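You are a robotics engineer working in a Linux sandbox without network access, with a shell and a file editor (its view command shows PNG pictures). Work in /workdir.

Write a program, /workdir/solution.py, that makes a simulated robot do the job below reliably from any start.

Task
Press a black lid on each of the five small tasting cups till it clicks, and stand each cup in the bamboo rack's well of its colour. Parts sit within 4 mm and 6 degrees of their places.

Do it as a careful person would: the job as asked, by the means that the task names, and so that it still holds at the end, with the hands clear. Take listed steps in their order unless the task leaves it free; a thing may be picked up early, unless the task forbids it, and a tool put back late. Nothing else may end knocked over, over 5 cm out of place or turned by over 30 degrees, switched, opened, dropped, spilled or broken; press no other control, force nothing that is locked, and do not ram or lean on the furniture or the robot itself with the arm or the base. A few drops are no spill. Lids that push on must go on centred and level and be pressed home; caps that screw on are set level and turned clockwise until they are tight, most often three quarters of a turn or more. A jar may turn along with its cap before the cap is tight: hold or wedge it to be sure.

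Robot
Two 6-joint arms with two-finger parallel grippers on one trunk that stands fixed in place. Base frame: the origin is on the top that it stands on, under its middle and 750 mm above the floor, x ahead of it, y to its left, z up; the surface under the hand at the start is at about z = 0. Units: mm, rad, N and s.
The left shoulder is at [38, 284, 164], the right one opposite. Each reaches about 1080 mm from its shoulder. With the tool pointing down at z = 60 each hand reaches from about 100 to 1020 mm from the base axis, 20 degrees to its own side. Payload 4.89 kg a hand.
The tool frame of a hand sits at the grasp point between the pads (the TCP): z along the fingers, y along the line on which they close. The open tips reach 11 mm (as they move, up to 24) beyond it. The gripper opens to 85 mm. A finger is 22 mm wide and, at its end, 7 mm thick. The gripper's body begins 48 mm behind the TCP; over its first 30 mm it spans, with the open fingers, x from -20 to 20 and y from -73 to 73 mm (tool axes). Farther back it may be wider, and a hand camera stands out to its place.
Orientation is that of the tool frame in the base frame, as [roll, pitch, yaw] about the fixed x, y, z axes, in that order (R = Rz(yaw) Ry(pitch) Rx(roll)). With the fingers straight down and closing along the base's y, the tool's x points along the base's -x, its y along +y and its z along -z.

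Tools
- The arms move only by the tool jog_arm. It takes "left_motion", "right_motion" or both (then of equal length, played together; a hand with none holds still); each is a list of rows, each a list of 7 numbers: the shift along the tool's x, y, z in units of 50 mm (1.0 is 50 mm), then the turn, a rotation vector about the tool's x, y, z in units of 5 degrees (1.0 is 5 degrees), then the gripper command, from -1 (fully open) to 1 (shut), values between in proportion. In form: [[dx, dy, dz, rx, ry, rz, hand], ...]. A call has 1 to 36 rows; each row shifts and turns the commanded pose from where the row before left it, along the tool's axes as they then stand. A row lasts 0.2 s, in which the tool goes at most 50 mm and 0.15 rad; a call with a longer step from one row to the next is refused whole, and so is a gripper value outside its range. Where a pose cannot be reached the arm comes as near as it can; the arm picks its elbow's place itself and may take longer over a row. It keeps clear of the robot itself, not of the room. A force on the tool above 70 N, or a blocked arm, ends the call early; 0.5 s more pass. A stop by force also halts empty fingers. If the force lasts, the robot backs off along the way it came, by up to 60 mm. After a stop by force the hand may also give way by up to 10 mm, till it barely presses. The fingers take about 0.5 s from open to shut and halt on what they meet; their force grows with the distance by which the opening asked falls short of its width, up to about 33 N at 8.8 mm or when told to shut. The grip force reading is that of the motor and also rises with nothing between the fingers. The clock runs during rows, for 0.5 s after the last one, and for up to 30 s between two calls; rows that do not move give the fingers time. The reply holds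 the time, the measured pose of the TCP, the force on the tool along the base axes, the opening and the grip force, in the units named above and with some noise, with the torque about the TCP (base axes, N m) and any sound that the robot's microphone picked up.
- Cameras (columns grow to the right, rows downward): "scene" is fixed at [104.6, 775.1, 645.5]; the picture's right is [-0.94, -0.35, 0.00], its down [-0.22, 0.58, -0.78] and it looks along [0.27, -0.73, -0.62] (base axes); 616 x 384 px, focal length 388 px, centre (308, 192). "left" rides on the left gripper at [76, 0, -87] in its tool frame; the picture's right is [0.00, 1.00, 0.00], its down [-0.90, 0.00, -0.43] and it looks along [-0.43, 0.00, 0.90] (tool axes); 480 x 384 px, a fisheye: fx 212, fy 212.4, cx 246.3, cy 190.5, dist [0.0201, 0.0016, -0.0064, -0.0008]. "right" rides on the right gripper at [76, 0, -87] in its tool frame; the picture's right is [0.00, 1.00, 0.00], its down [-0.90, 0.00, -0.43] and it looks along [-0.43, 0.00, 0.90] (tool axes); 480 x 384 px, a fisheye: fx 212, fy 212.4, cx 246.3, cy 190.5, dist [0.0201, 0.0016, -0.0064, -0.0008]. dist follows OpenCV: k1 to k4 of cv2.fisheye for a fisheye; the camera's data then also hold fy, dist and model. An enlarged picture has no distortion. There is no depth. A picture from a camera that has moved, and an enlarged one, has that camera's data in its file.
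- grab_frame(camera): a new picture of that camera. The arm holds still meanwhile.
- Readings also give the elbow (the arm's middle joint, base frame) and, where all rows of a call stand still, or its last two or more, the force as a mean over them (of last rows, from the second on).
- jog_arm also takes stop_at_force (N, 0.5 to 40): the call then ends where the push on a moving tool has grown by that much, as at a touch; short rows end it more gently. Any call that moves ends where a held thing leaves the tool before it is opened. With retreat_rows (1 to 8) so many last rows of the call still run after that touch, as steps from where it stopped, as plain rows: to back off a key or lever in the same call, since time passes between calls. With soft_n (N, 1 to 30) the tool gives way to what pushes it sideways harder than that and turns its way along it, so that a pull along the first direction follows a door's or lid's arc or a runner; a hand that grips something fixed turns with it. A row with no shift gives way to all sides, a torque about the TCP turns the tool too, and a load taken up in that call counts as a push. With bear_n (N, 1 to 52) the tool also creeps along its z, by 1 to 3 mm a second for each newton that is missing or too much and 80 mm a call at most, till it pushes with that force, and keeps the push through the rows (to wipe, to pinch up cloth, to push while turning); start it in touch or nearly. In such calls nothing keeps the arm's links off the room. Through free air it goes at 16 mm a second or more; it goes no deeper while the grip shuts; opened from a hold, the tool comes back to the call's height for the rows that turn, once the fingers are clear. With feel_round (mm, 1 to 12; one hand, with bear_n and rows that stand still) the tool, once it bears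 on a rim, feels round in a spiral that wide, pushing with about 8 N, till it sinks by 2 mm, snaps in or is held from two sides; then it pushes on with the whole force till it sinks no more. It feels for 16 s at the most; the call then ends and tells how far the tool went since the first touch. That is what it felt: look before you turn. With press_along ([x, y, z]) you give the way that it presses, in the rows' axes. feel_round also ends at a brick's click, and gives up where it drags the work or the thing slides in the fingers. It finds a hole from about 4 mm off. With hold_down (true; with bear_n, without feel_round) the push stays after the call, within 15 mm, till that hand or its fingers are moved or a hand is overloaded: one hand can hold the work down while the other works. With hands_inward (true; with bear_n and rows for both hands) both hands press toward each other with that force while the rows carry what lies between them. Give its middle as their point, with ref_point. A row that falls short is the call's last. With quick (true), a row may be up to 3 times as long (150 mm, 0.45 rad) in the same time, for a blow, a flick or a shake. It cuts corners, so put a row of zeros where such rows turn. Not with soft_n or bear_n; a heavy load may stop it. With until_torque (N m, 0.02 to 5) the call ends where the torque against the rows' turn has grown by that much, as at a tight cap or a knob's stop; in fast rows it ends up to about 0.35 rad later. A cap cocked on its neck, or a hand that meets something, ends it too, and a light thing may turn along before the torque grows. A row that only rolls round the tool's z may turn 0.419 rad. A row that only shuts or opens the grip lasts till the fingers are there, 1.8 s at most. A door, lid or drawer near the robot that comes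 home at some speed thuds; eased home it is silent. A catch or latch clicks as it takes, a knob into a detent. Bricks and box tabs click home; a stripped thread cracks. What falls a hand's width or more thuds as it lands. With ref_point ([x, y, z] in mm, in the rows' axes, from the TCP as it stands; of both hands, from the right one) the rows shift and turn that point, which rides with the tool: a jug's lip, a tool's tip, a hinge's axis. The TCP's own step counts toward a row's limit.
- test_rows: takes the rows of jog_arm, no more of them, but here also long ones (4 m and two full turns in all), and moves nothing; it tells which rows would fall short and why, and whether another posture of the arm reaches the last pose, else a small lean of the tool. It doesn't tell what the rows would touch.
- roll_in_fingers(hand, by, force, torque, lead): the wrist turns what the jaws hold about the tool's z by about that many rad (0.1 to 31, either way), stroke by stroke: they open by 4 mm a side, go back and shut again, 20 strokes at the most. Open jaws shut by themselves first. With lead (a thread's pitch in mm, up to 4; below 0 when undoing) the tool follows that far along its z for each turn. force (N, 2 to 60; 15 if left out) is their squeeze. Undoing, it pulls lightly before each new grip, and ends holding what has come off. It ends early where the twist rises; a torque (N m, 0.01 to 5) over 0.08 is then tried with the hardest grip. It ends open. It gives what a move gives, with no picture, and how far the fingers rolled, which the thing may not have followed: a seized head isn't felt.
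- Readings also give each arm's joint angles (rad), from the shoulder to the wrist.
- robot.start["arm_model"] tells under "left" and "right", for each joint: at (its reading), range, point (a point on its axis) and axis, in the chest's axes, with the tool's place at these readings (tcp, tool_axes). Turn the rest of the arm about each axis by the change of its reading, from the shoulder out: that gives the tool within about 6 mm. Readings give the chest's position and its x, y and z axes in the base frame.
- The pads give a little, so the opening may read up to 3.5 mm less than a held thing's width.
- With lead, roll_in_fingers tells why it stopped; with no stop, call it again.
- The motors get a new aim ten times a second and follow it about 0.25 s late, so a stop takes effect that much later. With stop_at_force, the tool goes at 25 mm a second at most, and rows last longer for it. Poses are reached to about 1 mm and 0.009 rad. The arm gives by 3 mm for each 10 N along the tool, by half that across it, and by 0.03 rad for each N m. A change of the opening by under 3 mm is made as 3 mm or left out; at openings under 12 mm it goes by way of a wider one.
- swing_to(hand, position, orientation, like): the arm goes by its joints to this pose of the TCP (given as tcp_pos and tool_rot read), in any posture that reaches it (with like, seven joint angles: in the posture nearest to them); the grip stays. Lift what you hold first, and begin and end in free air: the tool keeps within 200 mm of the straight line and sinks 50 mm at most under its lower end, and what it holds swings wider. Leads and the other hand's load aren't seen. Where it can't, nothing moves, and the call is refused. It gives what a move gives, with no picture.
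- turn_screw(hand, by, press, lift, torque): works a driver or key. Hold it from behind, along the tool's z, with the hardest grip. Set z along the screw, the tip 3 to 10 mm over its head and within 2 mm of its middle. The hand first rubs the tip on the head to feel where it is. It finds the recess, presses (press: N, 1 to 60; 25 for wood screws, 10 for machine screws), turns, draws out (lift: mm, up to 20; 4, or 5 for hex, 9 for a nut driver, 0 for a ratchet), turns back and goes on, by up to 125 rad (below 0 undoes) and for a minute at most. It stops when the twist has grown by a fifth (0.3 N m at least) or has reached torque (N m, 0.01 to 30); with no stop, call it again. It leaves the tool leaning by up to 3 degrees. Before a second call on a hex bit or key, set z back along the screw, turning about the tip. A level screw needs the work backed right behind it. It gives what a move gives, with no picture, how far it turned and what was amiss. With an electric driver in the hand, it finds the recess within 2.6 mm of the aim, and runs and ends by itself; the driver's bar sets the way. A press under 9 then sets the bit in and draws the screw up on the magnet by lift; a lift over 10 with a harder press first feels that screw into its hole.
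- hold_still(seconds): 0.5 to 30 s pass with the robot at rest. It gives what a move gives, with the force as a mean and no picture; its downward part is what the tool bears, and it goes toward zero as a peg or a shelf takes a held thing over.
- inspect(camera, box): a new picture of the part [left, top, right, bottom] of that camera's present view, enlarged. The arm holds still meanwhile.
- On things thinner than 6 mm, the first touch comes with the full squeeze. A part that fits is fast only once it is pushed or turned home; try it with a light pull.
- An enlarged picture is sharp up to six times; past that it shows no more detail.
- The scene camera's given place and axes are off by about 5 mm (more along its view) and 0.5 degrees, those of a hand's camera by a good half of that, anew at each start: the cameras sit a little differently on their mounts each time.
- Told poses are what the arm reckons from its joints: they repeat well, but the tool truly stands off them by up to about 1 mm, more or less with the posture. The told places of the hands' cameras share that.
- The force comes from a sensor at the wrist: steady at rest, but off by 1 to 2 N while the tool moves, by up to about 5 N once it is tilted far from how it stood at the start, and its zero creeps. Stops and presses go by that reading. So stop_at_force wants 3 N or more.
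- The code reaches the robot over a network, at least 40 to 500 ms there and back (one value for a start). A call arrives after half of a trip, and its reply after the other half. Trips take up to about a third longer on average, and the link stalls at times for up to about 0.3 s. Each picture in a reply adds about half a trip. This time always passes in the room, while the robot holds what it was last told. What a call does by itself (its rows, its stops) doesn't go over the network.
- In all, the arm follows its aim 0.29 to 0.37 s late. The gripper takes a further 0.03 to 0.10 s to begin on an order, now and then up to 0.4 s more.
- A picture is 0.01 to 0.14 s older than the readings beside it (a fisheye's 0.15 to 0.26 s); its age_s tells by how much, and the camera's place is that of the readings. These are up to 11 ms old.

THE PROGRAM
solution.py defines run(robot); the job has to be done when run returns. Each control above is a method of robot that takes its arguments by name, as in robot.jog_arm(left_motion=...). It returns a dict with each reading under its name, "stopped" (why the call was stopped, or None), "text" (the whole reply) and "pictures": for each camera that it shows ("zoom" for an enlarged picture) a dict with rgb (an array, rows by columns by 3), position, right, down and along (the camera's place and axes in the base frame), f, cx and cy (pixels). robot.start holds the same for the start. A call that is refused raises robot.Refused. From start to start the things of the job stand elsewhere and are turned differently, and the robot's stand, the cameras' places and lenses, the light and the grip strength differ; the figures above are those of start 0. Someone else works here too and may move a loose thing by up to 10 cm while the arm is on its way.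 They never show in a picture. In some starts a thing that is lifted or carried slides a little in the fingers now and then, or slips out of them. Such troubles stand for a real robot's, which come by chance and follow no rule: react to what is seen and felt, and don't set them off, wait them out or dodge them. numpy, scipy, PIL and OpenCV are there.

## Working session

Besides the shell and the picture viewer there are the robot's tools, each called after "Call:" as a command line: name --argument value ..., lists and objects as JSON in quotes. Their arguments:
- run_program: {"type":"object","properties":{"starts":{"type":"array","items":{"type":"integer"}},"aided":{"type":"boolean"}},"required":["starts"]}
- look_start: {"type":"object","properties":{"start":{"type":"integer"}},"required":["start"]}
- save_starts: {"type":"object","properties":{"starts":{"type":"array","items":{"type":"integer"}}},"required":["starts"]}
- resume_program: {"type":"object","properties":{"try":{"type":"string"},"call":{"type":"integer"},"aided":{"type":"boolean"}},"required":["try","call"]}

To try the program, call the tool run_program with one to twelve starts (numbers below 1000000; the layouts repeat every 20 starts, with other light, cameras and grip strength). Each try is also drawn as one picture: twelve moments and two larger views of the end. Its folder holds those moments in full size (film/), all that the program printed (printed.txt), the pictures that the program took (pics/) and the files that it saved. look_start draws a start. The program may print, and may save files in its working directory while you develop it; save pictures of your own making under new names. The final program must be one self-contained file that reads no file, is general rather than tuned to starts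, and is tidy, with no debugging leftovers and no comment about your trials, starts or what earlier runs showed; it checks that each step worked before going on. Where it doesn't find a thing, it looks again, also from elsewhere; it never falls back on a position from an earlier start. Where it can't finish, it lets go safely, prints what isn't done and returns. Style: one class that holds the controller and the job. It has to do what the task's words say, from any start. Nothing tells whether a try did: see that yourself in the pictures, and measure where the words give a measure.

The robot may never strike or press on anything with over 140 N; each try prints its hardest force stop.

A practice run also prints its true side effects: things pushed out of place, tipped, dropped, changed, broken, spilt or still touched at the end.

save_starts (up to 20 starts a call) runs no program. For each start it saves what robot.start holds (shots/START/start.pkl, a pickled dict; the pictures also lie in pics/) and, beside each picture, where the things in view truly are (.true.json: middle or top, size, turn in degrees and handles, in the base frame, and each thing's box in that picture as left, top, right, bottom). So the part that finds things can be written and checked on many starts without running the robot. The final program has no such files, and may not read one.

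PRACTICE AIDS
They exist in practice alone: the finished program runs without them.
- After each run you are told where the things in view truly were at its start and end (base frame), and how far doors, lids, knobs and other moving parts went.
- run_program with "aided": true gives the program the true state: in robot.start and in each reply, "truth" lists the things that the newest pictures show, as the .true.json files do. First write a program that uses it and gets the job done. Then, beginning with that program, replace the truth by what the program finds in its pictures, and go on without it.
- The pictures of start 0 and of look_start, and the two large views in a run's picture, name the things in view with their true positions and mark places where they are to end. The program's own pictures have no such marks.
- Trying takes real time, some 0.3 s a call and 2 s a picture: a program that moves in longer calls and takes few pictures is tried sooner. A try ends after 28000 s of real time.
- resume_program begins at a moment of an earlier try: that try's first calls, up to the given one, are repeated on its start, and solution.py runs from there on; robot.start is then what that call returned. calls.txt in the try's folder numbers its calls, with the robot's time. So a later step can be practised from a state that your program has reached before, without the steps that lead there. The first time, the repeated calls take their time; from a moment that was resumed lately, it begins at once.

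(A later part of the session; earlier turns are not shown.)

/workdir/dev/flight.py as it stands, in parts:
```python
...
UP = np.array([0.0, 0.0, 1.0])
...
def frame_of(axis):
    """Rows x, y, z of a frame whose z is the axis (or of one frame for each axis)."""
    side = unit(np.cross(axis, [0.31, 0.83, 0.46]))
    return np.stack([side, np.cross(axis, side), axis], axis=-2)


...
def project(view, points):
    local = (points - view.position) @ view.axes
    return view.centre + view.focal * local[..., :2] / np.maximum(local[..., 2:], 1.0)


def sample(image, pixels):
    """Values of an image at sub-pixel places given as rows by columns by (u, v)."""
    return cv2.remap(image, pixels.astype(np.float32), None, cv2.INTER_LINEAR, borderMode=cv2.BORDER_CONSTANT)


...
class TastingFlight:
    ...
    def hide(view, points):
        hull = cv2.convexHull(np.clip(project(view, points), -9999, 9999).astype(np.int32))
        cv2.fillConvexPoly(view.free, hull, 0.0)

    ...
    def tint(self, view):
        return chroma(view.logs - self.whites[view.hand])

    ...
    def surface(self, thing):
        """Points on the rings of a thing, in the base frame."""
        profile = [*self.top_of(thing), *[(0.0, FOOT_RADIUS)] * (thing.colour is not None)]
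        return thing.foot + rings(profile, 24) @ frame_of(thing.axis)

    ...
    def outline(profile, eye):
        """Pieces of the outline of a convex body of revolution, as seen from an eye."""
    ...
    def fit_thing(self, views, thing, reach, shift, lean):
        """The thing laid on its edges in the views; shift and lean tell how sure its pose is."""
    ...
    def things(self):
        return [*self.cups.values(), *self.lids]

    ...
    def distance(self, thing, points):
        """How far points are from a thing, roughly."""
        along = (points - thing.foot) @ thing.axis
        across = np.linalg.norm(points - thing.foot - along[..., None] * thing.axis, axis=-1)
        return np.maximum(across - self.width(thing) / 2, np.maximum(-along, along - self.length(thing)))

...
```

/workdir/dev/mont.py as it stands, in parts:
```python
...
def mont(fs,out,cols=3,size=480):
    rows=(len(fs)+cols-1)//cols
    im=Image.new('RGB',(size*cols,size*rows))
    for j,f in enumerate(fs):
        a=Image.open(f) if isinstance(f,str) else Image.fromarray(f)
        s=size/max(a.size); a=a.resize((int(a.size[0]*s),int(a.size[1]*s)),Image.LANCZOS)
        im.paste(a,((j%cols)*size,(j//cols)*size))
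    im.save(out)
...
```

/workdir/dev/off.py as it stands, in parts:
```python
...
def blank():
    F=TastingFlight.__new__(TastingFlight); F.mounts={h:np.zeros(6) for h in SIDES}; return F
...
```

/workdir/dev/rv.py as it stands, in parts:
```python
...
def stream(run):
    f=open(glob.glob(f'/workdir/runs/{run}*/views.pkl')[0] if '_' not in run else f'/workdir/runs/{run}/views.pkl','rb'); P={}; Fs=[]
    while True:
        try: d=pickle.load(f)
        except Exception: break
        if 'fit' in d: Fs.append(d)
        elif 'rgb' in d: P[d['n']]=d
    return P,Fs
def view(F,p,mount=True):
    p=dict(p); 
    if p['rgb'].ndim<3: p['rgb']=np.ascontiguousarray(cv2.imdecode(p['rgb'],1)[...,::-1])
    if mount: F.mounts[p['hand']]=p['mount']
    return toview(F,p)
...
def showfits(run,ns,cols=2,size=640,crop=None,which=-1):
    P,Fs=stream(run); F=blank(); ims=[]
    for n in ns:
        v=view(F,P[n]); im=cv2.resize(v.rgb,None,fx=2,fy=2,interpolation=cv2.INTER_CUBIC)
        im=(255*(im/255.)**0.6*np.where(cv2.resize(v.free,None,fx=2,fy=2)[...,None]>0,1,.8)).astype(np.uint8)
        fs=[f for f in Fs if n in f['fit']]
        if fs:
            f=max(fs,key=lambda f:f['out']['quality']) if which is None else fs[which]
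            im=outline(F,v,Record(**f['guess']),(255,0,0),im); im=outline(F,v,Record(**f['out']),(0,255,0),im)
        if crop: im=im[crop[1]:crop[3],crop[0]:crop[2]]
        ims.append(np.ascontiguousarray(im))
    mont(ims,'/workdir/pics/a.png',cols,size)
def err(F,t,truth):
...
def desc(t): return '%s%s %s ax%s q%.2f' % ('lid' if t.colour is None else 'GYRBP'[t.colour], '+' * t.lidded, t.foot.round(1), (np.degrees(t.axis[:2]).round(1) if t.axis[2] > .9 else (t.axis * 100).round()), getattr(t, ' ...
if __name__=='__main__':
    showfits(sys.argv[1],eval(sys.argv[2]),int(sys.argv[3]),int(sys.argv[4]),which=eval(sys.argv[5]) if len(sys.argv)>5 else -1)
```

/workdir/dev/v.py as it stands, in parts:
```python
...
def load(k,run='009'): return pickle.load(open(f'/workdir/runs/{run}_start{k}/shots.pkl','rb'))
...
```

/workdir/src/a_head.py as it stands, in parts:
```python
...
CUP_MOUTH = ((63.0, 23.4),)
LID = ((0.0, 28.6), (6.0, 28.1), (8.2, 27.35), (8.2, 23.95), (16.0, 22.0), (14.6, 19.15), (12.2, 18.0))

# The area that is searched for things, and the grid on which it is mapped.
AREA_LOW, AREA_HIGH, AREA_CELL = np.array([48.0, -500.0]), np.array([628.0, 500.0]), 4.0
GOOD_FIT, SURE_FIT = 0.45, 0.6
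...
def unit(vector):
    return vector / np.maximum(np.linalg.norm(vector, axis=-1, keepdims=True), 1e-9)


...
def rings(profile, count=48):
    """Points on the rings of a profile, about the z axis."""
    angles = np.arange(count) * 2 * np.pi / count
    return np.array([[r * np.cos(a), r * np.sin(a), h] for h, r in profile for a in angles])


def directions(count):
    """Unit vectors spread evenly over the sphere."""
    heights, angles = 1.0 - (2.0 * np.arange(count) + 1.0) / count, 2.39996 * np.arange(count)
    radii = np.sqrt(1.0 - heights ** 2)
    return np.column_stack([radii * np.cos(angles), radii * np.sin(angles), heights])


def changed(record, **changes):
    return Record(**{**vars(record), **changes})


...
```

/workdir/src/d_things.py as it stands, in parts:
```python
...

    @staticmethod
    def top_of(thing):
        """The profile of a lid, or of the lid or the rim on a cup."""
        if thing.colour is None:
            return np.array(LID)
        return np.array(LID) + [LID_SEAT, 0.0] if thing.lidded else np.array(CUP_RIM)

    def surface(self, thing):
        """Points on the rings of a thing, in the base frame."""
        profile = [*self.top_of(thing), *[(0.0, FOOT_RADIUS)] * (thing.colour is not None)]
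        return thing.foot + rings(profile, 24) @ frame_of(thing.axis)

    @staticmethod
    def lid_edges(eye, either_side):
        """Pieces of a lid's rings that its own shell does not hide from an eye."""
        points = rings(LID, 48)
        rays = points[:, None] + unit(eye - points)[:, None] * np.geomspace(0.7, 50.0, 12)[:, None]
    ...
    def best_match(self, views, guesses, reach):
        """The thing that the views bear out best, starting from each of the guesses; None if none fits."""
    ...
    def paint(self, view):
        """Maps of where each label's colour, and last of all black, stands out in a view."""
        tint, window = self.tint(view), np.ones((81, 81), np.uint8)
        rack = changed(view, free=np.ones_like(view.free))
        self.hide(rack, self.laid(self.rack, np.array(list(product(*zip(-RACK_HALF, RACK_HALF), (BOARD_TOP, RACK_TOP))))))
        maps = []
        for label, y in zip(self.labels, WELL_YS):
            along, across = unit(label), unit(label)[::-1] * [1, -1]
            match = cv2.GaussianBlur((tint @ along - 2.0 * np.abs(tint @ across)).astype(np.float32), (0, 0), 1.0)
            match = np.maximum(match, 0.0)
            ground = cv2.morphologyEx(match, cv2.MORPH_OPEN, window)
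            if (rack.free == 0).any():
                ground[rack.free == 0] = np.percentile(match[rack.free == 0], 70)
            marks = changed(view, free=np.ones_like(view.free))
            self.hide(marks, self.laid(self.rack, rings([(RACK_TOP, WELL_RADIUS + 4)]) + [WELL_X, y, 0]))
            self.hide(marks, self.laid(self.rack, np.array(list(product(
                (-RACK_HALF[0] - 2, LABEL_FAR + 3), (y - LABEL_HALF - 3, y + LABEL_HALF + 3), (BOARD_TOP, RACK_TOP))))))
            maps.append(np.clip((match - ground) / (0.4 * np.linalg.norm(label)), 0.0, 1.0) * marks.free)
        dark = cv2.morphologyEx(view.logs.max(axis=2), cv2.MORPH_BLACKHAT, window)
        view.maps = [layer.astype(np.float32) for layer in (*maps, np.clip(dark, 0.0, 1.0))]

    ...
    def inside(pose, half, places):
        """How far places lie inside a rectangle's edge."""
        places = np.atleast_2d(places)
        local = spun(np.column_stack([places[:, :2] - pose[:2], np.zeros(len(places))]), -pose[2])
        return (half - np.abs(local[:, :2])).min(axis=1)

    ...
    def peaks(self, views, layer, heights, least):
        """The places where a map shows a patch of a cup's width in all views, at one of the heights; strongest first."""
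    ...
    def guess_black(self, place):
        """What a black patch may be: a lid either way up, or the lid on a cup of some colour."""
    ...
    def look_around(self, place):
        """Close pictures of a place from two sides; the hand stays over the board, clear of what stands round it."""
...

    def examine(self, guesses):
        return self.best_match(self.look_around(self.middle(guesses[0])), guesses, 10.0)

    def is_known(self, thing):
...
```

Call:
run_program --starts '[23,35,36,33]' --aided true

```text
start 23: the program ran to its end; ended at 653 s after 328 calls; force stops 0; side effects: none; picture: runs/019_start23/film.png
truly, at the start (base frame, mm): green tasting cup middle [346.0, 44.0, 44.0], turned 46.0 degrees; yellow tasting cup middle [246.0, 121.0, 44.0], turned -24.0 degrees; red tasting cup middle [333.0, 204.0, 44.0], turned 0.0 degrees; blue tasting cup middle [353.0, -98.0, 44.0], turned -4.0 degrees; purple tasting cup middle [242.0, 221.0, 44.0], turned -165.0 degrees; small sip lid middle [408.0, 294.0, 20.0], turned -90.0 degrees; small sip lid middle [525.0, 299.0, 20.0], turned 108.0 degrees; small sip lid middle [234.0, -75.0, 20.0], turned 86.0 degrees; small sip lid middle [531.0, -298.0, 20.0], turned -151.0 degrees; small sip lid middle [268.0, 317.0, 20.0], turned 85.0 degrees; tasting flight leaflet middle [670.0, -14.0, 133.0], turned -92.0 degrees; sip flap middle [783.0, 407.0, 162.0], turned to 0.0 degrees (shut 0.0, open 184.0); cup lid middle [797.0, 431.0, 153.0], turned -30.0 degrees; bamboo tasting rack middle [458.0, 24.0, 25.0], turned -90.0 degrees; sip flap middle [848.0, -60.0, 162.0], turned to 0.0 degrees (shut 0.0, open 184.0); cup lid middle [847.0, -33.0, 153.0], turned 1.0 degrees
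truly, at the end (base frame, mm): green tasting cup middle [254.0, -97.0, 35.0], turned -92.0 degrees; yellow tasting cup middle [469.0, -40.0, 57.0], turned -11.0 degrees; red tasting cup middle [371.0, 64.0, 36.0], turned -70.0 degrees; blue tasting cup middle [301.0, -106.0, 34.0], turned -93.0 degrees; purple tasting cup middle [476.0, 20.0, 56.0], turned -160.0 degrees; small sip lid middle [337.0, 62.0, 41.0], turned -94.0 degrees; small sip lid middle [628.0, -280.0, 8.0], turned 89.0 degrees; small sip lid middle [385.0, 9.0, 20.0], turned 41.0 degrees; small sip lid middle [400.0, 235.0, 31.0], turned 18.0 degrees; small sip lid middle [491.0, 12.0, 85.0], turned 83.0 degrees; bamboo tasting rack middle [458.0, 24.0, 25.0], turned -90.0 degrees; cream work board middle [388.0, 24.0, 6.0], turned -90.0 degrees; tasting flight leaflet middle [670.0, -14.0, 133.0], turned -92.0 degrees; water jug middle [565.0, -610.0, 95.0], turned -90.0 degrees; sip flap middle [824.0, -330.0, 162.0], turned to 0.0 degrees (shut 0.0, open 184.0); cup lid middle [818.0, -303.0, 153.0], turned 13.0 degrees
truly, parts that move: sip flap turns from 0 (shut) to 184 (open) degrees: 0 at the start, 0 to 0 on the way, 0 at the end; sip flap turns from 0 (shut) to 184 (open) degrees: 0 at the start, 0 to 0 on the way, 0 at the end; sip flap turns from 0 (shut) to 184 (open) degrees: 0 at the start, 0 to 0 on the way, 0 at the end; sip flap turns from 0 (shut) to 184 (open) degrees: 0 at the start, 0 to 0 on the way, 0 at the end; sip flap turns from 0 (shut) to 184 (open) degrees: 0 at the start, 0 to 0 on the way, 0 at the end; sip flap turns from 0 (shut) to 184 (open) degrees: 0 at the start, 0 to 0 on the way, 0 at the end; sip flap turns from 0 (shut) to 184 (open) degrees: 0 at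 the start, 0 to 0 on the way, 0 at the end

start 35: the program ran to its end; ended at 534 s after 337 calls; force stops 0; side effects: none; picture: runs/019_start35/film.png
truly, at the start (base frame, mm): green tasting cup middle [256.0, -238.0, 44.0], turned 146.0 degrees; yellow tasting cup middle [231.0, 7.0, 44.0], turned 60.0 degrees; red tasting cup middle [312.0, 344.0, 44.0], turned -61.0 degrees; blue tasting cup middle [311.0, 160.0, 44.0], turned -11.0 degrees; purple tasting cup middle [264.0, -146.0, 44.0], turned -37.0 degrees; small sip lid middle [422.0, 289.0, 20.0], turned 112.0 degrees; small sip lid middle [516.0, 304.0, 20.0], turned -123.0 degrees; small sip lid middle [328.0, -331.0, 20.0], turned -120.0 degrees; small sip lid middle [491.0, -296.0, 20.0], turned -134.0 degrees; small sip lid middle [302.0, 238.0, 20.0], turned 83.0 degrees; cup lid middle [820.0, -336.0, 153.0], turned -8.0 degrees; sip flap middle [816.0, -363.0, 162.0], turned to 0.0 degrees (shut 0.0, open 184.0); sip flap middle [834.0, -209.0, 162.0], turned to 0.0 degrees (shut 0.0, open 184.0); cup lid middle [836.0, -181.0, 153.0], turned -4.0 degrees; tasting flight leaflet middle [663.0, -26.0, 133.0], turned -89.0 degrees; sip flap middle [839.0, 191.0, 162.0], turned to 0.0 degrees (shut 0.0, open 184.0)
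truly, at the end (base frame, mm): green tasting cup middle [327.0, -128.0, 36.0], turned 167.0 degrees; yellow tasting cup middle [537.0, -117.0, 34.0], turned -96.0 degrees; red tasting cup middle [470.0, -190.0, 57.0], turned -76.0 degrees; blue tasting cup middle [281.0, -140.0, 109.0], turned -11.0 degrees; purple tasting cup middle [264.0, -146.0, 44.0], turned -37.0 degrees; small sip lid middle [342.0, 10.0, 20.0], turned 80.0 degrees; small sip lid middle [547.0, -59.0, 20.0], turned -123.0 degrees; small sip lid middle [296.0, -115.0, 42.0], turned -109.0 degrees; small sip lid middle [364.0, 66.0, 20.0], turned -42.0 degrees; small sip lid middle [281.0, -140.0, 142.0], turned 113.0 degrees; cream work board middle [388.0, -26.0, 6.0], turned -90.0 degrees; bamboo tasting rack middle [458.0, -26.0, 25.0], turned -90.0 degrees; tasting flight leaflet middle [663.0, -26.0, 133.0], turned -89.0 degrees; cup lid middle [826.0, 390.0, 153.0], turned 15.0 degrees; sip flap middle [833.0, 363.0, 162.0], turned to 0.0 degrees (shut 0.0, open 184.0); cup lid middle [834.0, 218.0, 153.0], turned 10.0 degrees
truly, parts that move: sip flap turns from 0 (shut) to 184 (open) degrees: 0 at the start, 0 to 0 on the way, 0 at the end; sip flap turns from 0 (shut) to 184 (open) degrees: 0 at the start, 0 to 0 on the way, 0 at the end; sip flap turns from 0 (shut) to 184 (open) degrees: 0 at the start, 0 to 0 on the way, 0 at the end; sip flap turns from 0 (shut) to 184 (open) degrees: 0 at the start, 0 to 0 on the way, 0 at the end; sip flap turns from 0 (shut) to 184 (open) degrees: 0 at the start, 0 to 0 on the way, 0 at the end; sip flap turns from 0 (shut) to 184 (open) degrees: 0 at the start, 0 to 0 on the way, 0 at the end; sip flap turns from 0 (shut) to 184 (open)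 degrees: 0 at the start, 0 to 0 on the way, 0 at the end

start 36: the program ran to its end; ended at 768 s after 359 calls; force stops 0; side effects: none; picture: runs/019_start36/film.png
truly, at the start (base frame, mm): green tasting cup middle [332.0, -5.0, 44.0], turned 7.0 degrees; yellow tasting cup middle [264.0, -238.0, 44.0], turned 118.0 degrees; red tasting cup middle [302.0, 107.0, 44.0], turned 58.0 degrees; blue tasting cup middle [349.0, -154.0, 44.0], turned -117.0 degrees; purple tasting cup middle [231.0, 143.0, 44.0], turned -24.0 degrees; small sip lid middle [391.0, 324.0, 20.0], turned -65.0 degrees; small sip lid middle [522.0, 248.0, 20.0], turned 17.0 degrees; small sip lid middle [342.0, -362.0, 20.0], turned -64.0 degrees; small sip lid middle [455.0, -294.0, 20.0], turned 145.0 degrees; small sip lid middle [263.0, 269.0, 20.0], turned 48.0 degrees; cup lid middle [841.0, -278.0, 153.0], turned 2.0 degrees; sip flap middle [842.0, -306.0, 162.0], turned to 0.0 degrees (shut 0.0, open 184.0); tasting flight leaflet middle [667.0, -61.0, 133.0], turned -91.0 degrees; sip flap middle [798.0, 238.0, 162.0], turned to 0.0 degrees (shut 0.0, open 184.0); paper cup middle [841.0, -278.0, 75.0], turned 2.0 degrees; cup lid middle [804.0, 265.0, 153.0], turned -11.0 degrees
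truly, at the end (base frame, mm): green tasting cup middle [479.0, -27.0, 57.0], turned 60.0 degrees; yellow tasting cup middle [571.0, 34.0, 51.0], turned 60.0 degrees; red tasting cup middle [378.0, -93.0, 34.0], turned -109.0 degrees; blue tasting cup middle [377.0, 93.0, 34.0], turned -100.0 degrees; purple tasting cup middle [568.0, -187.0, 53.0], turned -177.0 degrees; small sip lid middle [315.0, 46.0, 20.0], turned 82.0 degrees; small sip lid middle [199.0, -179.0, 10.0], turned 84.0 degrees; small sip lid middle [549.0, 34.0, 25.0], turned -94.0 degrees; small sip lid middle [371.0, -193.0, 20.0], turned 10.0 degrees; small sip lid middle [547.0, -187.0, 27.0], turned 119.0 degrees; tasting flight leaflet middle [667.0, -61.0, 133.0], turned -91.0 degrees; bamboo tasting rack middle [458.0, -26.0, 25.0], turned -90.0 degrees; cream work board middle [388.0, -26.0, 6.0], turned -90.0 degrees; cup lid middle [841.0, -278.0, 153.0], turned 2.0 degrees; paper cup middle [841.0, -278.0, 75.0], turned 2.0 degrees; sip flap middle [818.0, 382.0, 162.0], turned to 0.0 degrees (shut 0.0, open 184.0)
truly, parts that move: sip flap turns from 0 (shut) to 184 (open) degrees: 0 at the start, 0 to 0 on the way, 0 at the end; sip flap turns from 0 (shut) to 184 (open) degrees: 0 at the start, 0 to 0 on the way, 0 at the end; sip flap turns from 0 (shut) to 184 (open) degrees: 0 at the start, 0 to 0 on the way, 0 at the end; sip flap turns from 0 (shut) to 184 (open) degrees: 0 at the start, 0 to 0 on the way, 0 at the end; sip flap turns from 0 (shut) to 184 (open) degrees: 0 at the start, 0 to 0 on the way, 0 at the end; sip flap turns from 0 (shut) to 184 (open) degrees: 0 at the start, 0 to 0 on the way, 0 at the end

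start 33: the program ran to its end; ended at 645 s after 333 calls; force stops 0; side effects: none; picture: runs/019_start33/film.png
truly, at the start (base frame, mm): green tasting cup middle [294.0, 136.0, 44.0], turned -149.0 degrees; yellow tasting cup middle [233.0, -212.0, 44.0], turned 18.0 degrees; red tasting cup middle [289.0, 229.0, 44.0], turned -156.0 degrees; blue tasting cup middle [344.0, -95.0, 44.0], turned 27.0 degrees; purple tasting cup middle [235.0, -46.0, 44.0], turned 74.0 degrees; small sip lid middle [381.0, 301.0, 20.0], turned -13.0 degrees; small sip lid middle [504.0, 247.0, 20.0], turned 97.0 degrees; small sip lid middle [309.0, -339.0, 20.0], turned -105.0 degrees; small sip lid middle [441.0, -286.0, 20.0], turned -76.0 degrees; small sip lid middle [274.0, 337.0, 20.0], turned -109.0 degrees; cup lid middle [820.0, 366.0, 153.0], turned 21.0 degrees; sip flap middle [830.0, 340.0, 162.0], turned to 0.0 degrees (shut 0.0, open 184.0); paper cup middle [820.0, 366.0, 75.0], turned 21.0 degrees; bamboo tasting rack middle [458.0, -26.0, 25.0], turned -90.0 degrees; tasting flight leaflet middle [668.0, 19.0, 133.0], turned -89.0 degrees; sip flap middle [834.0, -166.0, 162.0], turned to 0.0 degrees (shut 0.0, open 184.0)
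truly, at the end (base frame, mm): green tasting cup middle [547.0, -34.0, 33.0], turned 102.0 degrees; yellow tasting cup middle [362.0, -93.0, 109.0], turned 30.0 degrees; red tasting cup middle [450.0, -93.0, 59.0], turned -123.0 degrees; blue tasting cup middle [344.0, -94.0, 44.0], turned 26.0 degrees; purple tasting cup middle [339.0, -155.0, 34.0], turned -22.0 degrees; small sip lid middle [199.0, -114.0, 10.0], turned -15.0 degrees; small sip lid middle [479.0, 291.0, 20.0], turned 99.0 degrees; small sip lid middle [362.0, -93.0, 142.0], turned -89.0 degrees; small sip lid middle [355.0, 108.0, 20.0], turned -78.0 degrees; small sip lid middle [419.0, -84.0, 68.0], turned -103.0 degrees; cream work board middle [388.0, -26.0, 6.0], turned -90.0 degrees; bamboo tasting rack middle [458.0, -26.0, 25.0], turned -90.0 degrees; paper cup middle [290.0, -570.0, 75.0], turned -105.0 degrees; cup lid middle [820.0, 366.0, 153.0], turned 21.0 degrees; sip flap middle [388.0, -588.0, 18.0], turned to 0.0 degrees (shut 0.0, open 184.0); cup lid middle [415.0, -595.0, 9.0], turned -105.0 degrees
truly, parts that move: sip flap turns from 0 (shut) to 184 (open) degrees: 0 at the start, 0 to 0 on the way, 0 at the end; sip flap turns from 0 (shut) to 184 (open) degrees: 0 at the start, 0 to 0 on the way, 0 at the end; sip flap turns from 0 (shut) to 184 (open) degrees: 0 at the start, 0 to 0 on the way, 0 at the end; sip flap turns from 0 (shut) to 184 (open) degrees: 0 at the start, 0 to 0 on the way, 0 at the end; sip flap turns from 0 (shut) to 184 (open) degrees: 0 at the start, 0 to 0 on the way, 0 at the end; sip flap turns from 0 (shut) to 184 (open) degrees: 0 at the start, 0 to 0 on the way, 0 at the end
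```

```bash
cd /workdir; grep -h '##' runs/019*/log.txt | cut -c1-150
```

```text
 329.3 ## sample cup sip False [60, 61] [385.0, 9.0, 20.0] 180 None
 379.3 ## sample lid sip False [64, 65] [628.0, -280.0, 8.0] 180 None
 427.3 ## sample cup sip False [68, 69] [400.0, 234.0, 31.0] 142 None
 472.9 ## sample cup gre False [72, 73] [254.0, -97.0, 35.0] 87 None
 517.4 ## sample rack red True [76, 77] [371.0, 64.0, 36.0] 80 None
 559.8 ## sample well yel False [80, 81] [464.0, -40.0, 57.0] 52 None
 601.6 ## sample well pur True [84, 85] [462.0, 157.0, 70.0] 0 P+ [461.7 156.9  38. ] ax[0. 0.] q0.64
 652.6 ## sample well pur True [90, 91] [476.0, 20.0, 56.0] 30 None
 400.2 ## sample cup sip False [74, 75] [199.0, -114.0, 10.0] 174 None
 445.6 ## sample rack sip False [78, 79] [355.0, 108.0, 20.0] 180 None
 500.8 ## sample cup yel True [85, 86] [362.0, -93.0, 109.0] 0 Y+ [361.2 -92.6  76.5] ax[-0.2  0.2] q0.56
 550.4 ## sample well red True [89, 90] [450.0, -93.0, 59.0] 75 None
 600.8 ## sample rack gre False [93, 94] [547.0, -34.0, 33.0] 83 None
 640.7 ## sample cup pur False [97, 98] [339.0, -155.0, 34.0] 83 None
 302.6 ## sample rack sip False [74, 75] [384.0, 71.0, 38.0] 114 None
 345.7 ## sample cup sip False [81, 82] [328.0, 297.0, 20.0] 0 lid [327.6 295.9  12. ] ax[0. 0.] q0.82
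 376.8 ## sample rack sip False [85, 86] [345.0, 7.0, 20.0] 180 None
 413.2 ## sample cup blu True [89, 90] [281.0, -141.0, 109.0] 0 B+ [ 282.5 -141.4   77.4] ax[-1.5 -0.2] q0.68
 455.6 ## sample well yel False [93, 94] [537.0, -117.0, 34.0] 84 None
 499.4 ## sample well red False [97, 98] [470.0, -190.0, 57.0] 56 None
 534.0 ## sample well gre True [101, 102] [327.0, -128.0, 36.0] 80 None
 430.4 ## sample cup sip False [75, 76] [319.0, 48.0, 20.0] 180 None
 474.8 ## sample rack sip False [79, 80] [368.0, -189.0, 39.0] 111 None
 527.5 ## sample cup sip False [83, 84] [199.0, -179.0, 10.0] 174 None
 565.7 ## sample well gre False [87, 88] [479.0, -29.0, 57.0] 47 None
 620.5 ## sample well red False [91, 92] [371.0, -114.0, 34.0] 84 None
 666.7 ## sample rack blu False [95, 96] [377.0, 93.0, 34.0] 83 None
 718.3 ## sample well yel True [99, 100] [571.0, 34.0, 51.0] 140 None
 767.5 ## sample cup pur True [103, 104] [568.0, -187.0, 53.0] 140 None
```

```bash
cd /workdir/dev; cat > samples.py <<'E'
from rv import *
def samples(pat='019'):
    out=[]
    for d in sorted(glob.glob(f'/workdir/runs/{pat}*/views.pkl')):
        f=open(d,'rb'); P={}
        while True:
            try: x=pickle.load(f)
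            except Exception: break
            if 'rgb' in x: P[x['n']]=x
            elif 'sample' in x: x['pics']=[P[n] for n in x['sample']]; x['run']=d.split('/')[-2]; out.append(x)
    return out
def state(x):
    F=blank(); F.board,F.rack,F.labels,F.whites=x['board'],x['rack'],x['labels'],x['whites']
    T=[Record(**t) for t in x['things']]; F.cups={t.colour:t for t in T if t.colour is not None}; F.lids=[t for t in T if t.colour is None]; F.held=None; F.surveys=1
    return F,[view(F,p) for p in x['pics']]
if __name__=='__main__':
    S=samples(); pickle.dump(S,open('samples.pkl','wb')); ims=[]
    for i,x in enumerate(S):
        F,V=state(x)
        for v in V:
            im=(255*(v.rgb/255.)**0.7).astype(np.uint8); cv2.putText(im,str(i),(5,50),0,1.6,(255,255,0),3); ims.append(im)
    mont(ims,'/workdir/pics/a.png',10,190)
E
python3 samples.py
```

```text
(no output)
```

View /workdir/pics/a.png

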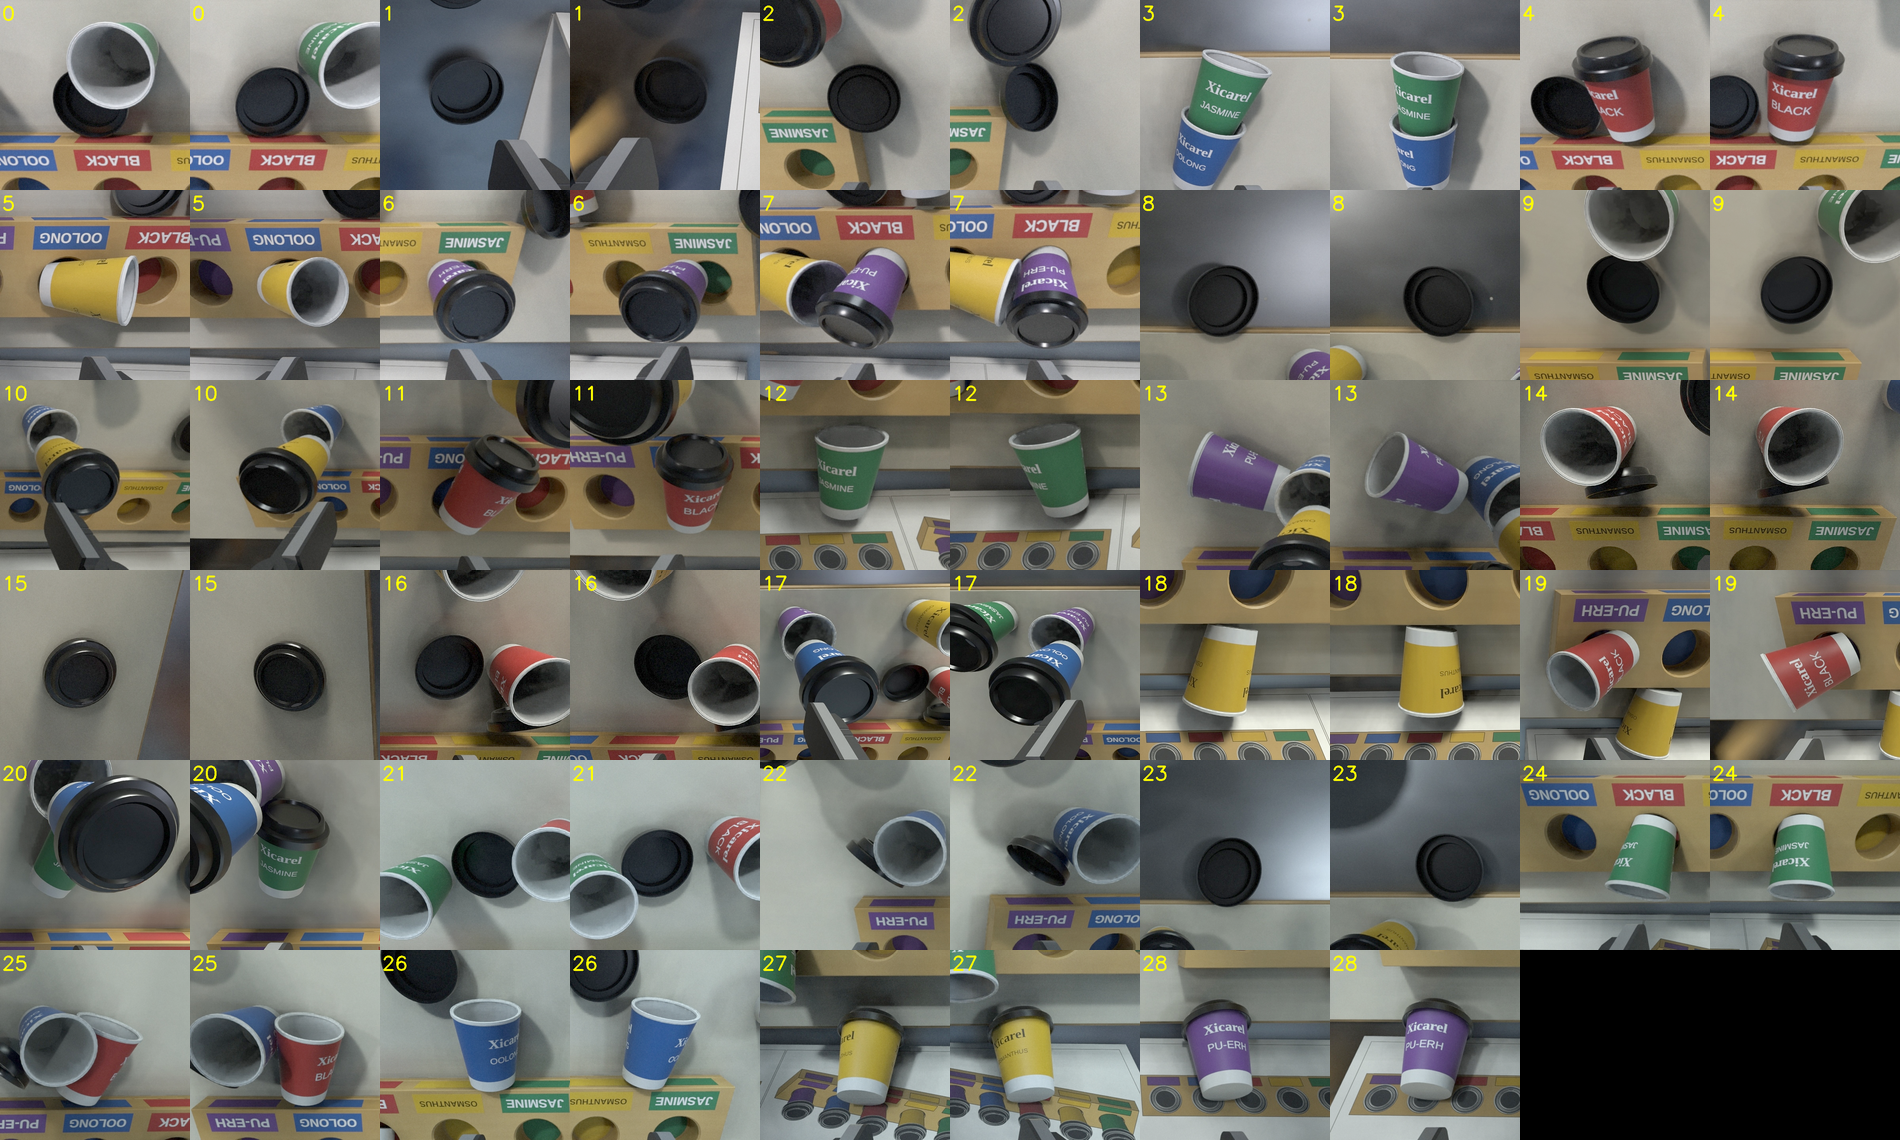

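```bash
cd /workdir/dev; cat > t19.py <<'E'
from samples import *
S=pickle.load(open('samples.pkl','rb'))
hs=np.arange(-2,17.1,.5); rs=np.arange(15,31,.25); E=np.zeros((len(hs),len(rs))); W=0*E
ims=[]
for i in (0,1,9,16,21):
    x=S[i]; F,V=state(x); c=np.array(x['truth']['centre'],float)
    t=Record(colour=None,lidded=False,foot=c+[0,0,7.],axis=-UP)
    for v in V:
        for o in F.things(): F.hide(v,F.surface(o))
    F.lid_edges=lambda eye,e: F.outline(((0,28.6),(6,28.1),(8.2,27.35)),eye)
    t=F.fit_thing(V,t,6,(5,5,.5),.3); print(i,desc(t),c)
    fr=frame_of(t.axis)
    for v in V:
        eye=fr@(v.position-t.foot); a=np.arctan2(-eye[1],-eye[0])+np.linspace(-1.3,1.3,60)
        g=np.linalg.norm(np.dstack([cv2.Sobel(cv2.GaussianBlur(v.logs.mean(2),(0,0),1),-1,*d) for d in ((1,0),(0,1))]),axis=2)
        for ih,h in enumerate(hs):
            pts=np.stack([rs[:,None]*np.cos(a),rs[:,None]*np.sin(a),np.full((len(rs),len(a)),h)],-1)
            px=project(v,t.foot+pts@fr); w=sample(v.free,px)>.99
            E[ih]+=(np.sqrt(sample(g,px))*w).sum(1); W[ih]+=w.sum(1)
        if len(ims)<4 and i in(9,16):
            u=project(v,c); im=cv2.resize(v.rgb,None,fx=3,fy=3,interpolation=cv2.INTER_CUBIC); im=np.clip(255*(im/90.)**0.8,0,255).astype(np.uint8); X,Y=(u*3).astype(int)
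            ims.append(np.ascontiguousarray(im[Y-330:Y+330,X-330:X+330]))
E/=W
for c in np.argwhere(E==cv2.dilate(E,np.ones((5,5)))): print(hs[c[0]],rs[c[1]],E[tuple(c)].round(3))
ims=ims[:2]+[cv2.applyColorMap(cv2.resize((255*np.clip((E-E.min())/(np.percentile(E,93)-E.min()),0,1)).astype(np.uint8),(660,660),interpolation=0),2)[...,::-1].copy()]
mont(ims,'/workdir/pics/a.png',3,500)
E
python3 t19.py
```

```text
0 lid [386.3   8.4  25.7] ax[  -0.    0. -100.] q0.59 [385.   9.  20.]
1 lid [ 627.5 -278.9   14.3] ax[  -0.   -0. -100.] q0.62 [ 628. -280.    8.]
9 lid [354.6 107.9  26.2] ax[   0.   -0. -100.] q0.80 [355. 108.  20.]
16 lid [345.2   6.2  26.6] ax[   0.    0. -100.] q0.81 [345.   7.  20.]
21 lid [319.   47.4  26.6] ax[   0.    0. -100.] q0.85 [319.  48.  20.]
0.0 28.5 1.532
6.0 21.5 1.054
6.5 26.75 0.812
11.5 20.75 0.937
13.0 30.75 0.78
17.0 15.25 0.393
```

View /workdir/pics/a.png

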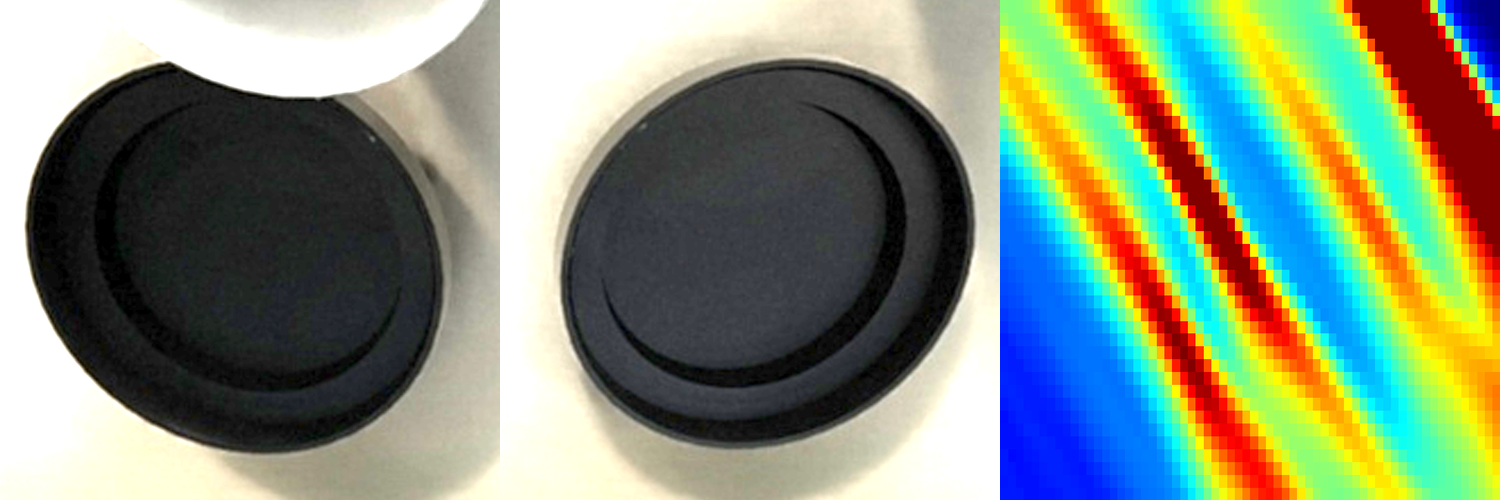

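```bash
cd /workdir; python3 - <<'E'
p='src/a_head.py'; s=open(p).read()
s=s.replace('''(12.2, 18.0))
''','''(12.2, 18.0))
LID_INSIDE = ((6.0, 21.5), (11.5, 20.75))
''')
open(p,'w').write(s)
p='src/d_things.py'; s=open(p).read()
a=s.index('    @staticmethod\n    def lid_edges'); b=s.index('    @staticmethod\n    def outline')
s=s[:a]+'''    @staticmethod
    def lid_edges(eye, loose):
        """Pieces of a lid's rings that its own shell does not hide from an eye; a loose lid may show its inside."""
        points = rings(LID, 48)
        rays = points[:, None] + unit(eye - points)[:, None] * np.geomspace(0.7, 50.0, 12)[:, None]
        radii = np.linalg.norm(rays[..., :2], axis=2)
        height = rays[..., 2] - np.interp(radii, *np.array(LID)[::-1].T[::-1])
        points = points[~((height < -0.3) & (radii < LID[0][1])).any(axis=1)]
        if loose and eye[2] < 0.0:
            inner = rings(LID_INSIDE, 48)
            crossing = inner + (eye - inner) * (inner[:, 2] / (inner[:, 2] - eye[2]))[:, None]
            shown = (np.linalg.norm(crossing, axis=1) < LID[0][1] - 2.0) & (unit(inner * [1, 1, 0]) @ unit(eye) < -0.1)
            points = np.vstack([points[points[:, 2] > 0.0][::2], rings(LID[:1], 96), inner[shown]])
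        return points, points + unit(np.cross(UP, points))

'''+s[b:]
s=s.replace('''        tint, window = self.tint(view), np.ones((81, 81), np.uint8)
''','''        tint, window = self.tint(view), np.ones((int(36.0 * view.focal / (view.position[2] - 30.0)) * 2 + 1,) * 2, np.uint8)
''')
s=s.replace('''    def examine(self, guesses):
        return self.best_match(self.look_around(self.middle(guesses[0])), guesses, 10.0)
''','''    def guess_askew(self, views, thing):
        """A thing in every direction, round the middle of the patch that close views show near its place."""
        for view in views:
            self.paint(view)
        places = self.peaks(views, -1 if thing.colour is None else thing.colour, np.arange(10.0, 150.0, 12.0), 0.05)
        near = [place for place in places if np.linalg.norm((place - self.middle(thing))[:2]) < 45.0][:1]
        kinds = (False,) if thing.colour is None else (False, True)
        guesses = [changed(thing, lidded=lidded, foot=np.zeros(3), axis=axis) for lidded in kinds for axis in directions(NDIR)]
        return [changed(guess, foot=place - self.middle(guess)) for place in near for guess in guesses]

    def hide_others(self, view, thing):
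        """Masks the known things that stand between the camera and a thing."""
        middle = self.middle(thing)
        for other in self.things():
            points = self.surface(other)
            if self.distance(other, middle) > 0.0 and points[:, 2].max() > middle[2]:
                self.hide(view, points)

    def identify(self, views, guesses):
        for view in views:
            self.hide_others(view, guesses[0])
        thing = self.best_match(views, guesses, 10.0)
        if thing and thing.resting and thing.quality > SURE_FIT:
            return thing
        return self.best_match(views, [thing] * bool(thing) + self.guess_askew(views, thing or guesses[0]), 12.0)

    def examine(self, guesses):
        return self.identify(self.look_around(self.middle(guesses[0])), guesses)
''')
open(p,'w').write(s)
E
cd dev; python3 - <<'E'
from rv import *
P,Fs=stream('017_start9'); F=blank(); v=view(F,P[0]); print(v.focal,v.position, 36*v.focal/(v.position[2]-30)*2)
E
cat > t20.py <<'E'
from samples import *
import time
flight.NDIR=int(sys.argv[1]); flight.AREA_HIGH[0]=700
S=pickle.load(open('samples.pkl','rb')); ims=[]
for i,x in enumerate(S):
    if len(sys.argv)>2 and i not in eval(sys.argv[2]): continue
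    F,V=state(x); th=Record(**x['thing']); g=x['guess']; t0=time.time()
    G=F.guess_black(g*[1,1,0]+[0,0,18]) if th.colour is None else [changed(th,foot=g-32*UP,axis=UP)]
    t=F.identify(V,G); c=np.array(x['truth']['centre'])
    ga=F.guess_askew(V,G[0])
    print(i,x['truth']['name'][:5],th.lidded,c,x['truth']['tilt'],'|',ga and (F.middle(ga[0])-c).round(),t and (desc(t),(F.middle(t)-c).round(1),round(np.degrees(np.arccos(t.axis[2]))),t.resting),'%.1fs'%(time.time()-t0))
E
python3 t20.py 80
```

```text
206.6 [343.8 339.9 406.3] 39.53016210470369
0 small False [385.   9.  20.] 180 | [-1. -1. 14.] ('lid [385.7   8.9  28. ] ax[  -0.   -0. -100.] q0.76', array([ 0.7, -0.1,  0.5]), 180, True) 0.8s
1 small False [ 628. -280.    8.] 180 | [0. 0. 2.] ('lid [ 627.8 -279.    16. ] ax[  -0.   -0. -100.] q0.78', array([-0.2,  1. ,  0.5]), 180, True) 0.9s
2 small False [400. 234.  31.] 142 | [-4.  2.  3.] ('lid [398.1 235.9  34.6] ax[ 46. -33. -83.] q0.73', array([ 1.5, -0.6, -2.7]), 146, False) 7.5s
3 green False [254. -97.  35.] 87 | [ 2.  1. -1.] ('G [ 284.3 -103.4   30.4] ax[-97.  23.  12.] q0.50', array([-0.6,  1. , -0.7]), 83, True) 12.7s
4 red t True [371.  64.  36.] 80 | [ 13.   0. -14.] None 12.6s
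5 yello False [464. -40.  57.] 52 | [-8. -8. 13.] ('Y [467.1 -65.2  41.2] ax[-13.  80.  58.] q0.72', array([-1.1,  0.5,  2.8]), 54, False) 13.3s
6 purpl True [462. 157.  70.] 0 | [  2.  -1. -48.] ('P+ [461.7 156.9  38. ] ax[0. 0.] q0.62', array([-0.3, -0.1,  0. ]), 0, True) 0.4s
7 purpl True [476.  20.  56.] 30 | [  8. -12. -46.] None 11.7s
8 small False [ 199. -114.   10.] 174 | [1. 2. 0.] ('lid [ 198.1 -112.9   16. ] ax[  -0.   -0. -100.] q0.62', array([-0.9,  1.1, -1.5]), 180, True) 0.9s
9 small False [355. 108.  20.] 180 | [-3.  0. 14.] ('lid [354.6 107.9  28. ] ax[  -0.   -0. -100.] q0.97', array([-0.4, -0.1,  0.5]), 180, True) 0.8s
10 yello True [362. -93. 109.] 0 | [  2.  -3. -39.] ('Y+ [362.  -92.7  76.5] ax[-0.9  0.2] q0.58', array([-0.5,  0.4, -0.5]), 1, False) 12.3s
11 red t True [450. -93.  59.] 75 | [10. -3. -1.] ('R+ [ 479.  -101.8   49. ] ax[-92.  29.  27.] q0.53', array([-0.4,  0.4, -1.4]), 74, False) 13.3s
12 green False [547. -34.  33.] 83 | [1. 2. 1.] None 13.4s
13 purpl False [ 339. -155.   34.] 83 | [-3.  3. 12.] ('P [ 352.4 -123.8   26.7] ax[-40. -92.   5.] q0.52', array([ 0.8,  1.9, -5.5]), 87, False) 12.4s
14 small False [384.  71.  38.] 114 | [ 16.  -7. -28.] None 7.2s
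15 small False [328. 297.  20.] 0 | [  4.  -1. -10.] ('lid [327.6 295.9  12. ] ax[0. 0.] q0.81', array([-0.4, -1.1, -0.5]), 0, True) 0.8s
16 small False [345.   7.  20.] 180 | [-1.  1.  2.] ('lid [345.2   6.3  28. ] ax[  -0.   -0. -100.] q0.83', array([ 0.2, -0.7,  0.5]), 180, True) 0.8s
17 blue  True [ 281. -141.  109.] 0 | [ -1.  -3. -27.] ('B+ [ 282.5 -141.3   77.4] ax[-1.5 -0.2] q0.68', array([ 0.6, -0.5,  0.4]), 2, False) 12.0s
18 yello False [ 537. -117.   34.] 84 | [ 7. -3.  0.] ('Y [ 501.8 -113.7   30.4] ax[ 98. -12.  12.] q0.62', array([-3.7, -0.6,  0.3]), 83, True) 13.3s
19 red t False [ 470. -190.   57.] 56 | [-6.  6.  1.] ('R [ 462.3 -164.2   40.1] ax[ 23. -80.  55.] q0.73', array([-0.4,  0.1,  0.7]), 57, False) 12.5s/workdir/dev/flight.py:259: RuntimeWarning: Mean of empty slice.
  return project(view, points), view.focal / np.linalg.norm(points.mean(axis=0) - view.position)
numpy/_core/_methods.py:136: RuntimeWarning: invalid value encountered in divide
  ret = um.true_divide(
Traceback (most recent call last):
  File "/workdir/dev/t20.py", line 9, in <module>
    t=F.identify(V,G); c=np.array(x['truth']['centre'])
  File "/workdir/dev/flight.py", line 645, in identify
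    return self.best_match(views, [thing] * bool(thing) + self.guess_askew(views, thing or guesses[0]), 12.0)
           ~~~~~~~~~~~~~~~^^^^^^^^^^^^^^^^^^^^^^^^^^^^^^^^^^^^^^^^^^^^^^^^^^^^^^^^^^^^^^^^^^^^^^^^^^^^^^^^^^^
  File "/workdir/dev/flight.py", line 495, in best_match
    fits = sorted((self.fit_thing(views, guess, reach, (8.0, 8.0, 5.0), 8.0) for guess in guesses), key=lambda fit: -fit.quality)
  File "/workdir/dev/flight.py", line 495, in <genexpr>
    fits = sorted((self.fit_thing(views, guess, reach, (8.0, 8.0, 5.0), 8.0) for guess in guesses), key=lambda fit: -fit.quality)
                   ~~~~~~~~~~~~~~^^^^^^^^^^^^^^^^^^^^^^^^^^^^^^^^^^^^^^^^^^^
  File "/workdir/dev/flight.py", line 442, in fit_thing
    values, quality = self.fit(views, contour, image, np.zeros(5), np.array([*shift, lean, lean]), reach, slack)
                      ~~~~~~~~^^^^^^^^^^^^^^^^^^^^^^^^^^^^^^^^^^^^^^^^^^^^^^^^^^^^^^^^^^^^^^^^^^^^^^^^^^^^^^^^^^
  File "/workdir/dev/flight.py", line 236, in fit
    seen = sample(view.free, pixels[None])[0] > 0.99
           ~~~~~~^^^^^^^^^^^^^^^^^^^^^^^^^
  File "/workdir/dev/flight.py", line 100, in sample
    return cv2.remap(image, pixels.astype(np.float32), None, cv2.INTER_LINEAR, borderMode=cv2.BORDER_CONSTANT)
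           ~~~~~~~~~^^^^^^^^^^^^^^^^^^^^^^^^^^^^^^^^^^^^^^^^^^^^^^^^^^^^^^^^^^^^^^^^^^^^^^^^^^^^^^^^^^^^^^^^^^
cv2.error: OpenCV(4.12.0) /io/opencv/modules/imgproc/src/imgwarp.cpp:1703: error: (-215:Assertion failed) !_map1.empty() in function 'remap'
```

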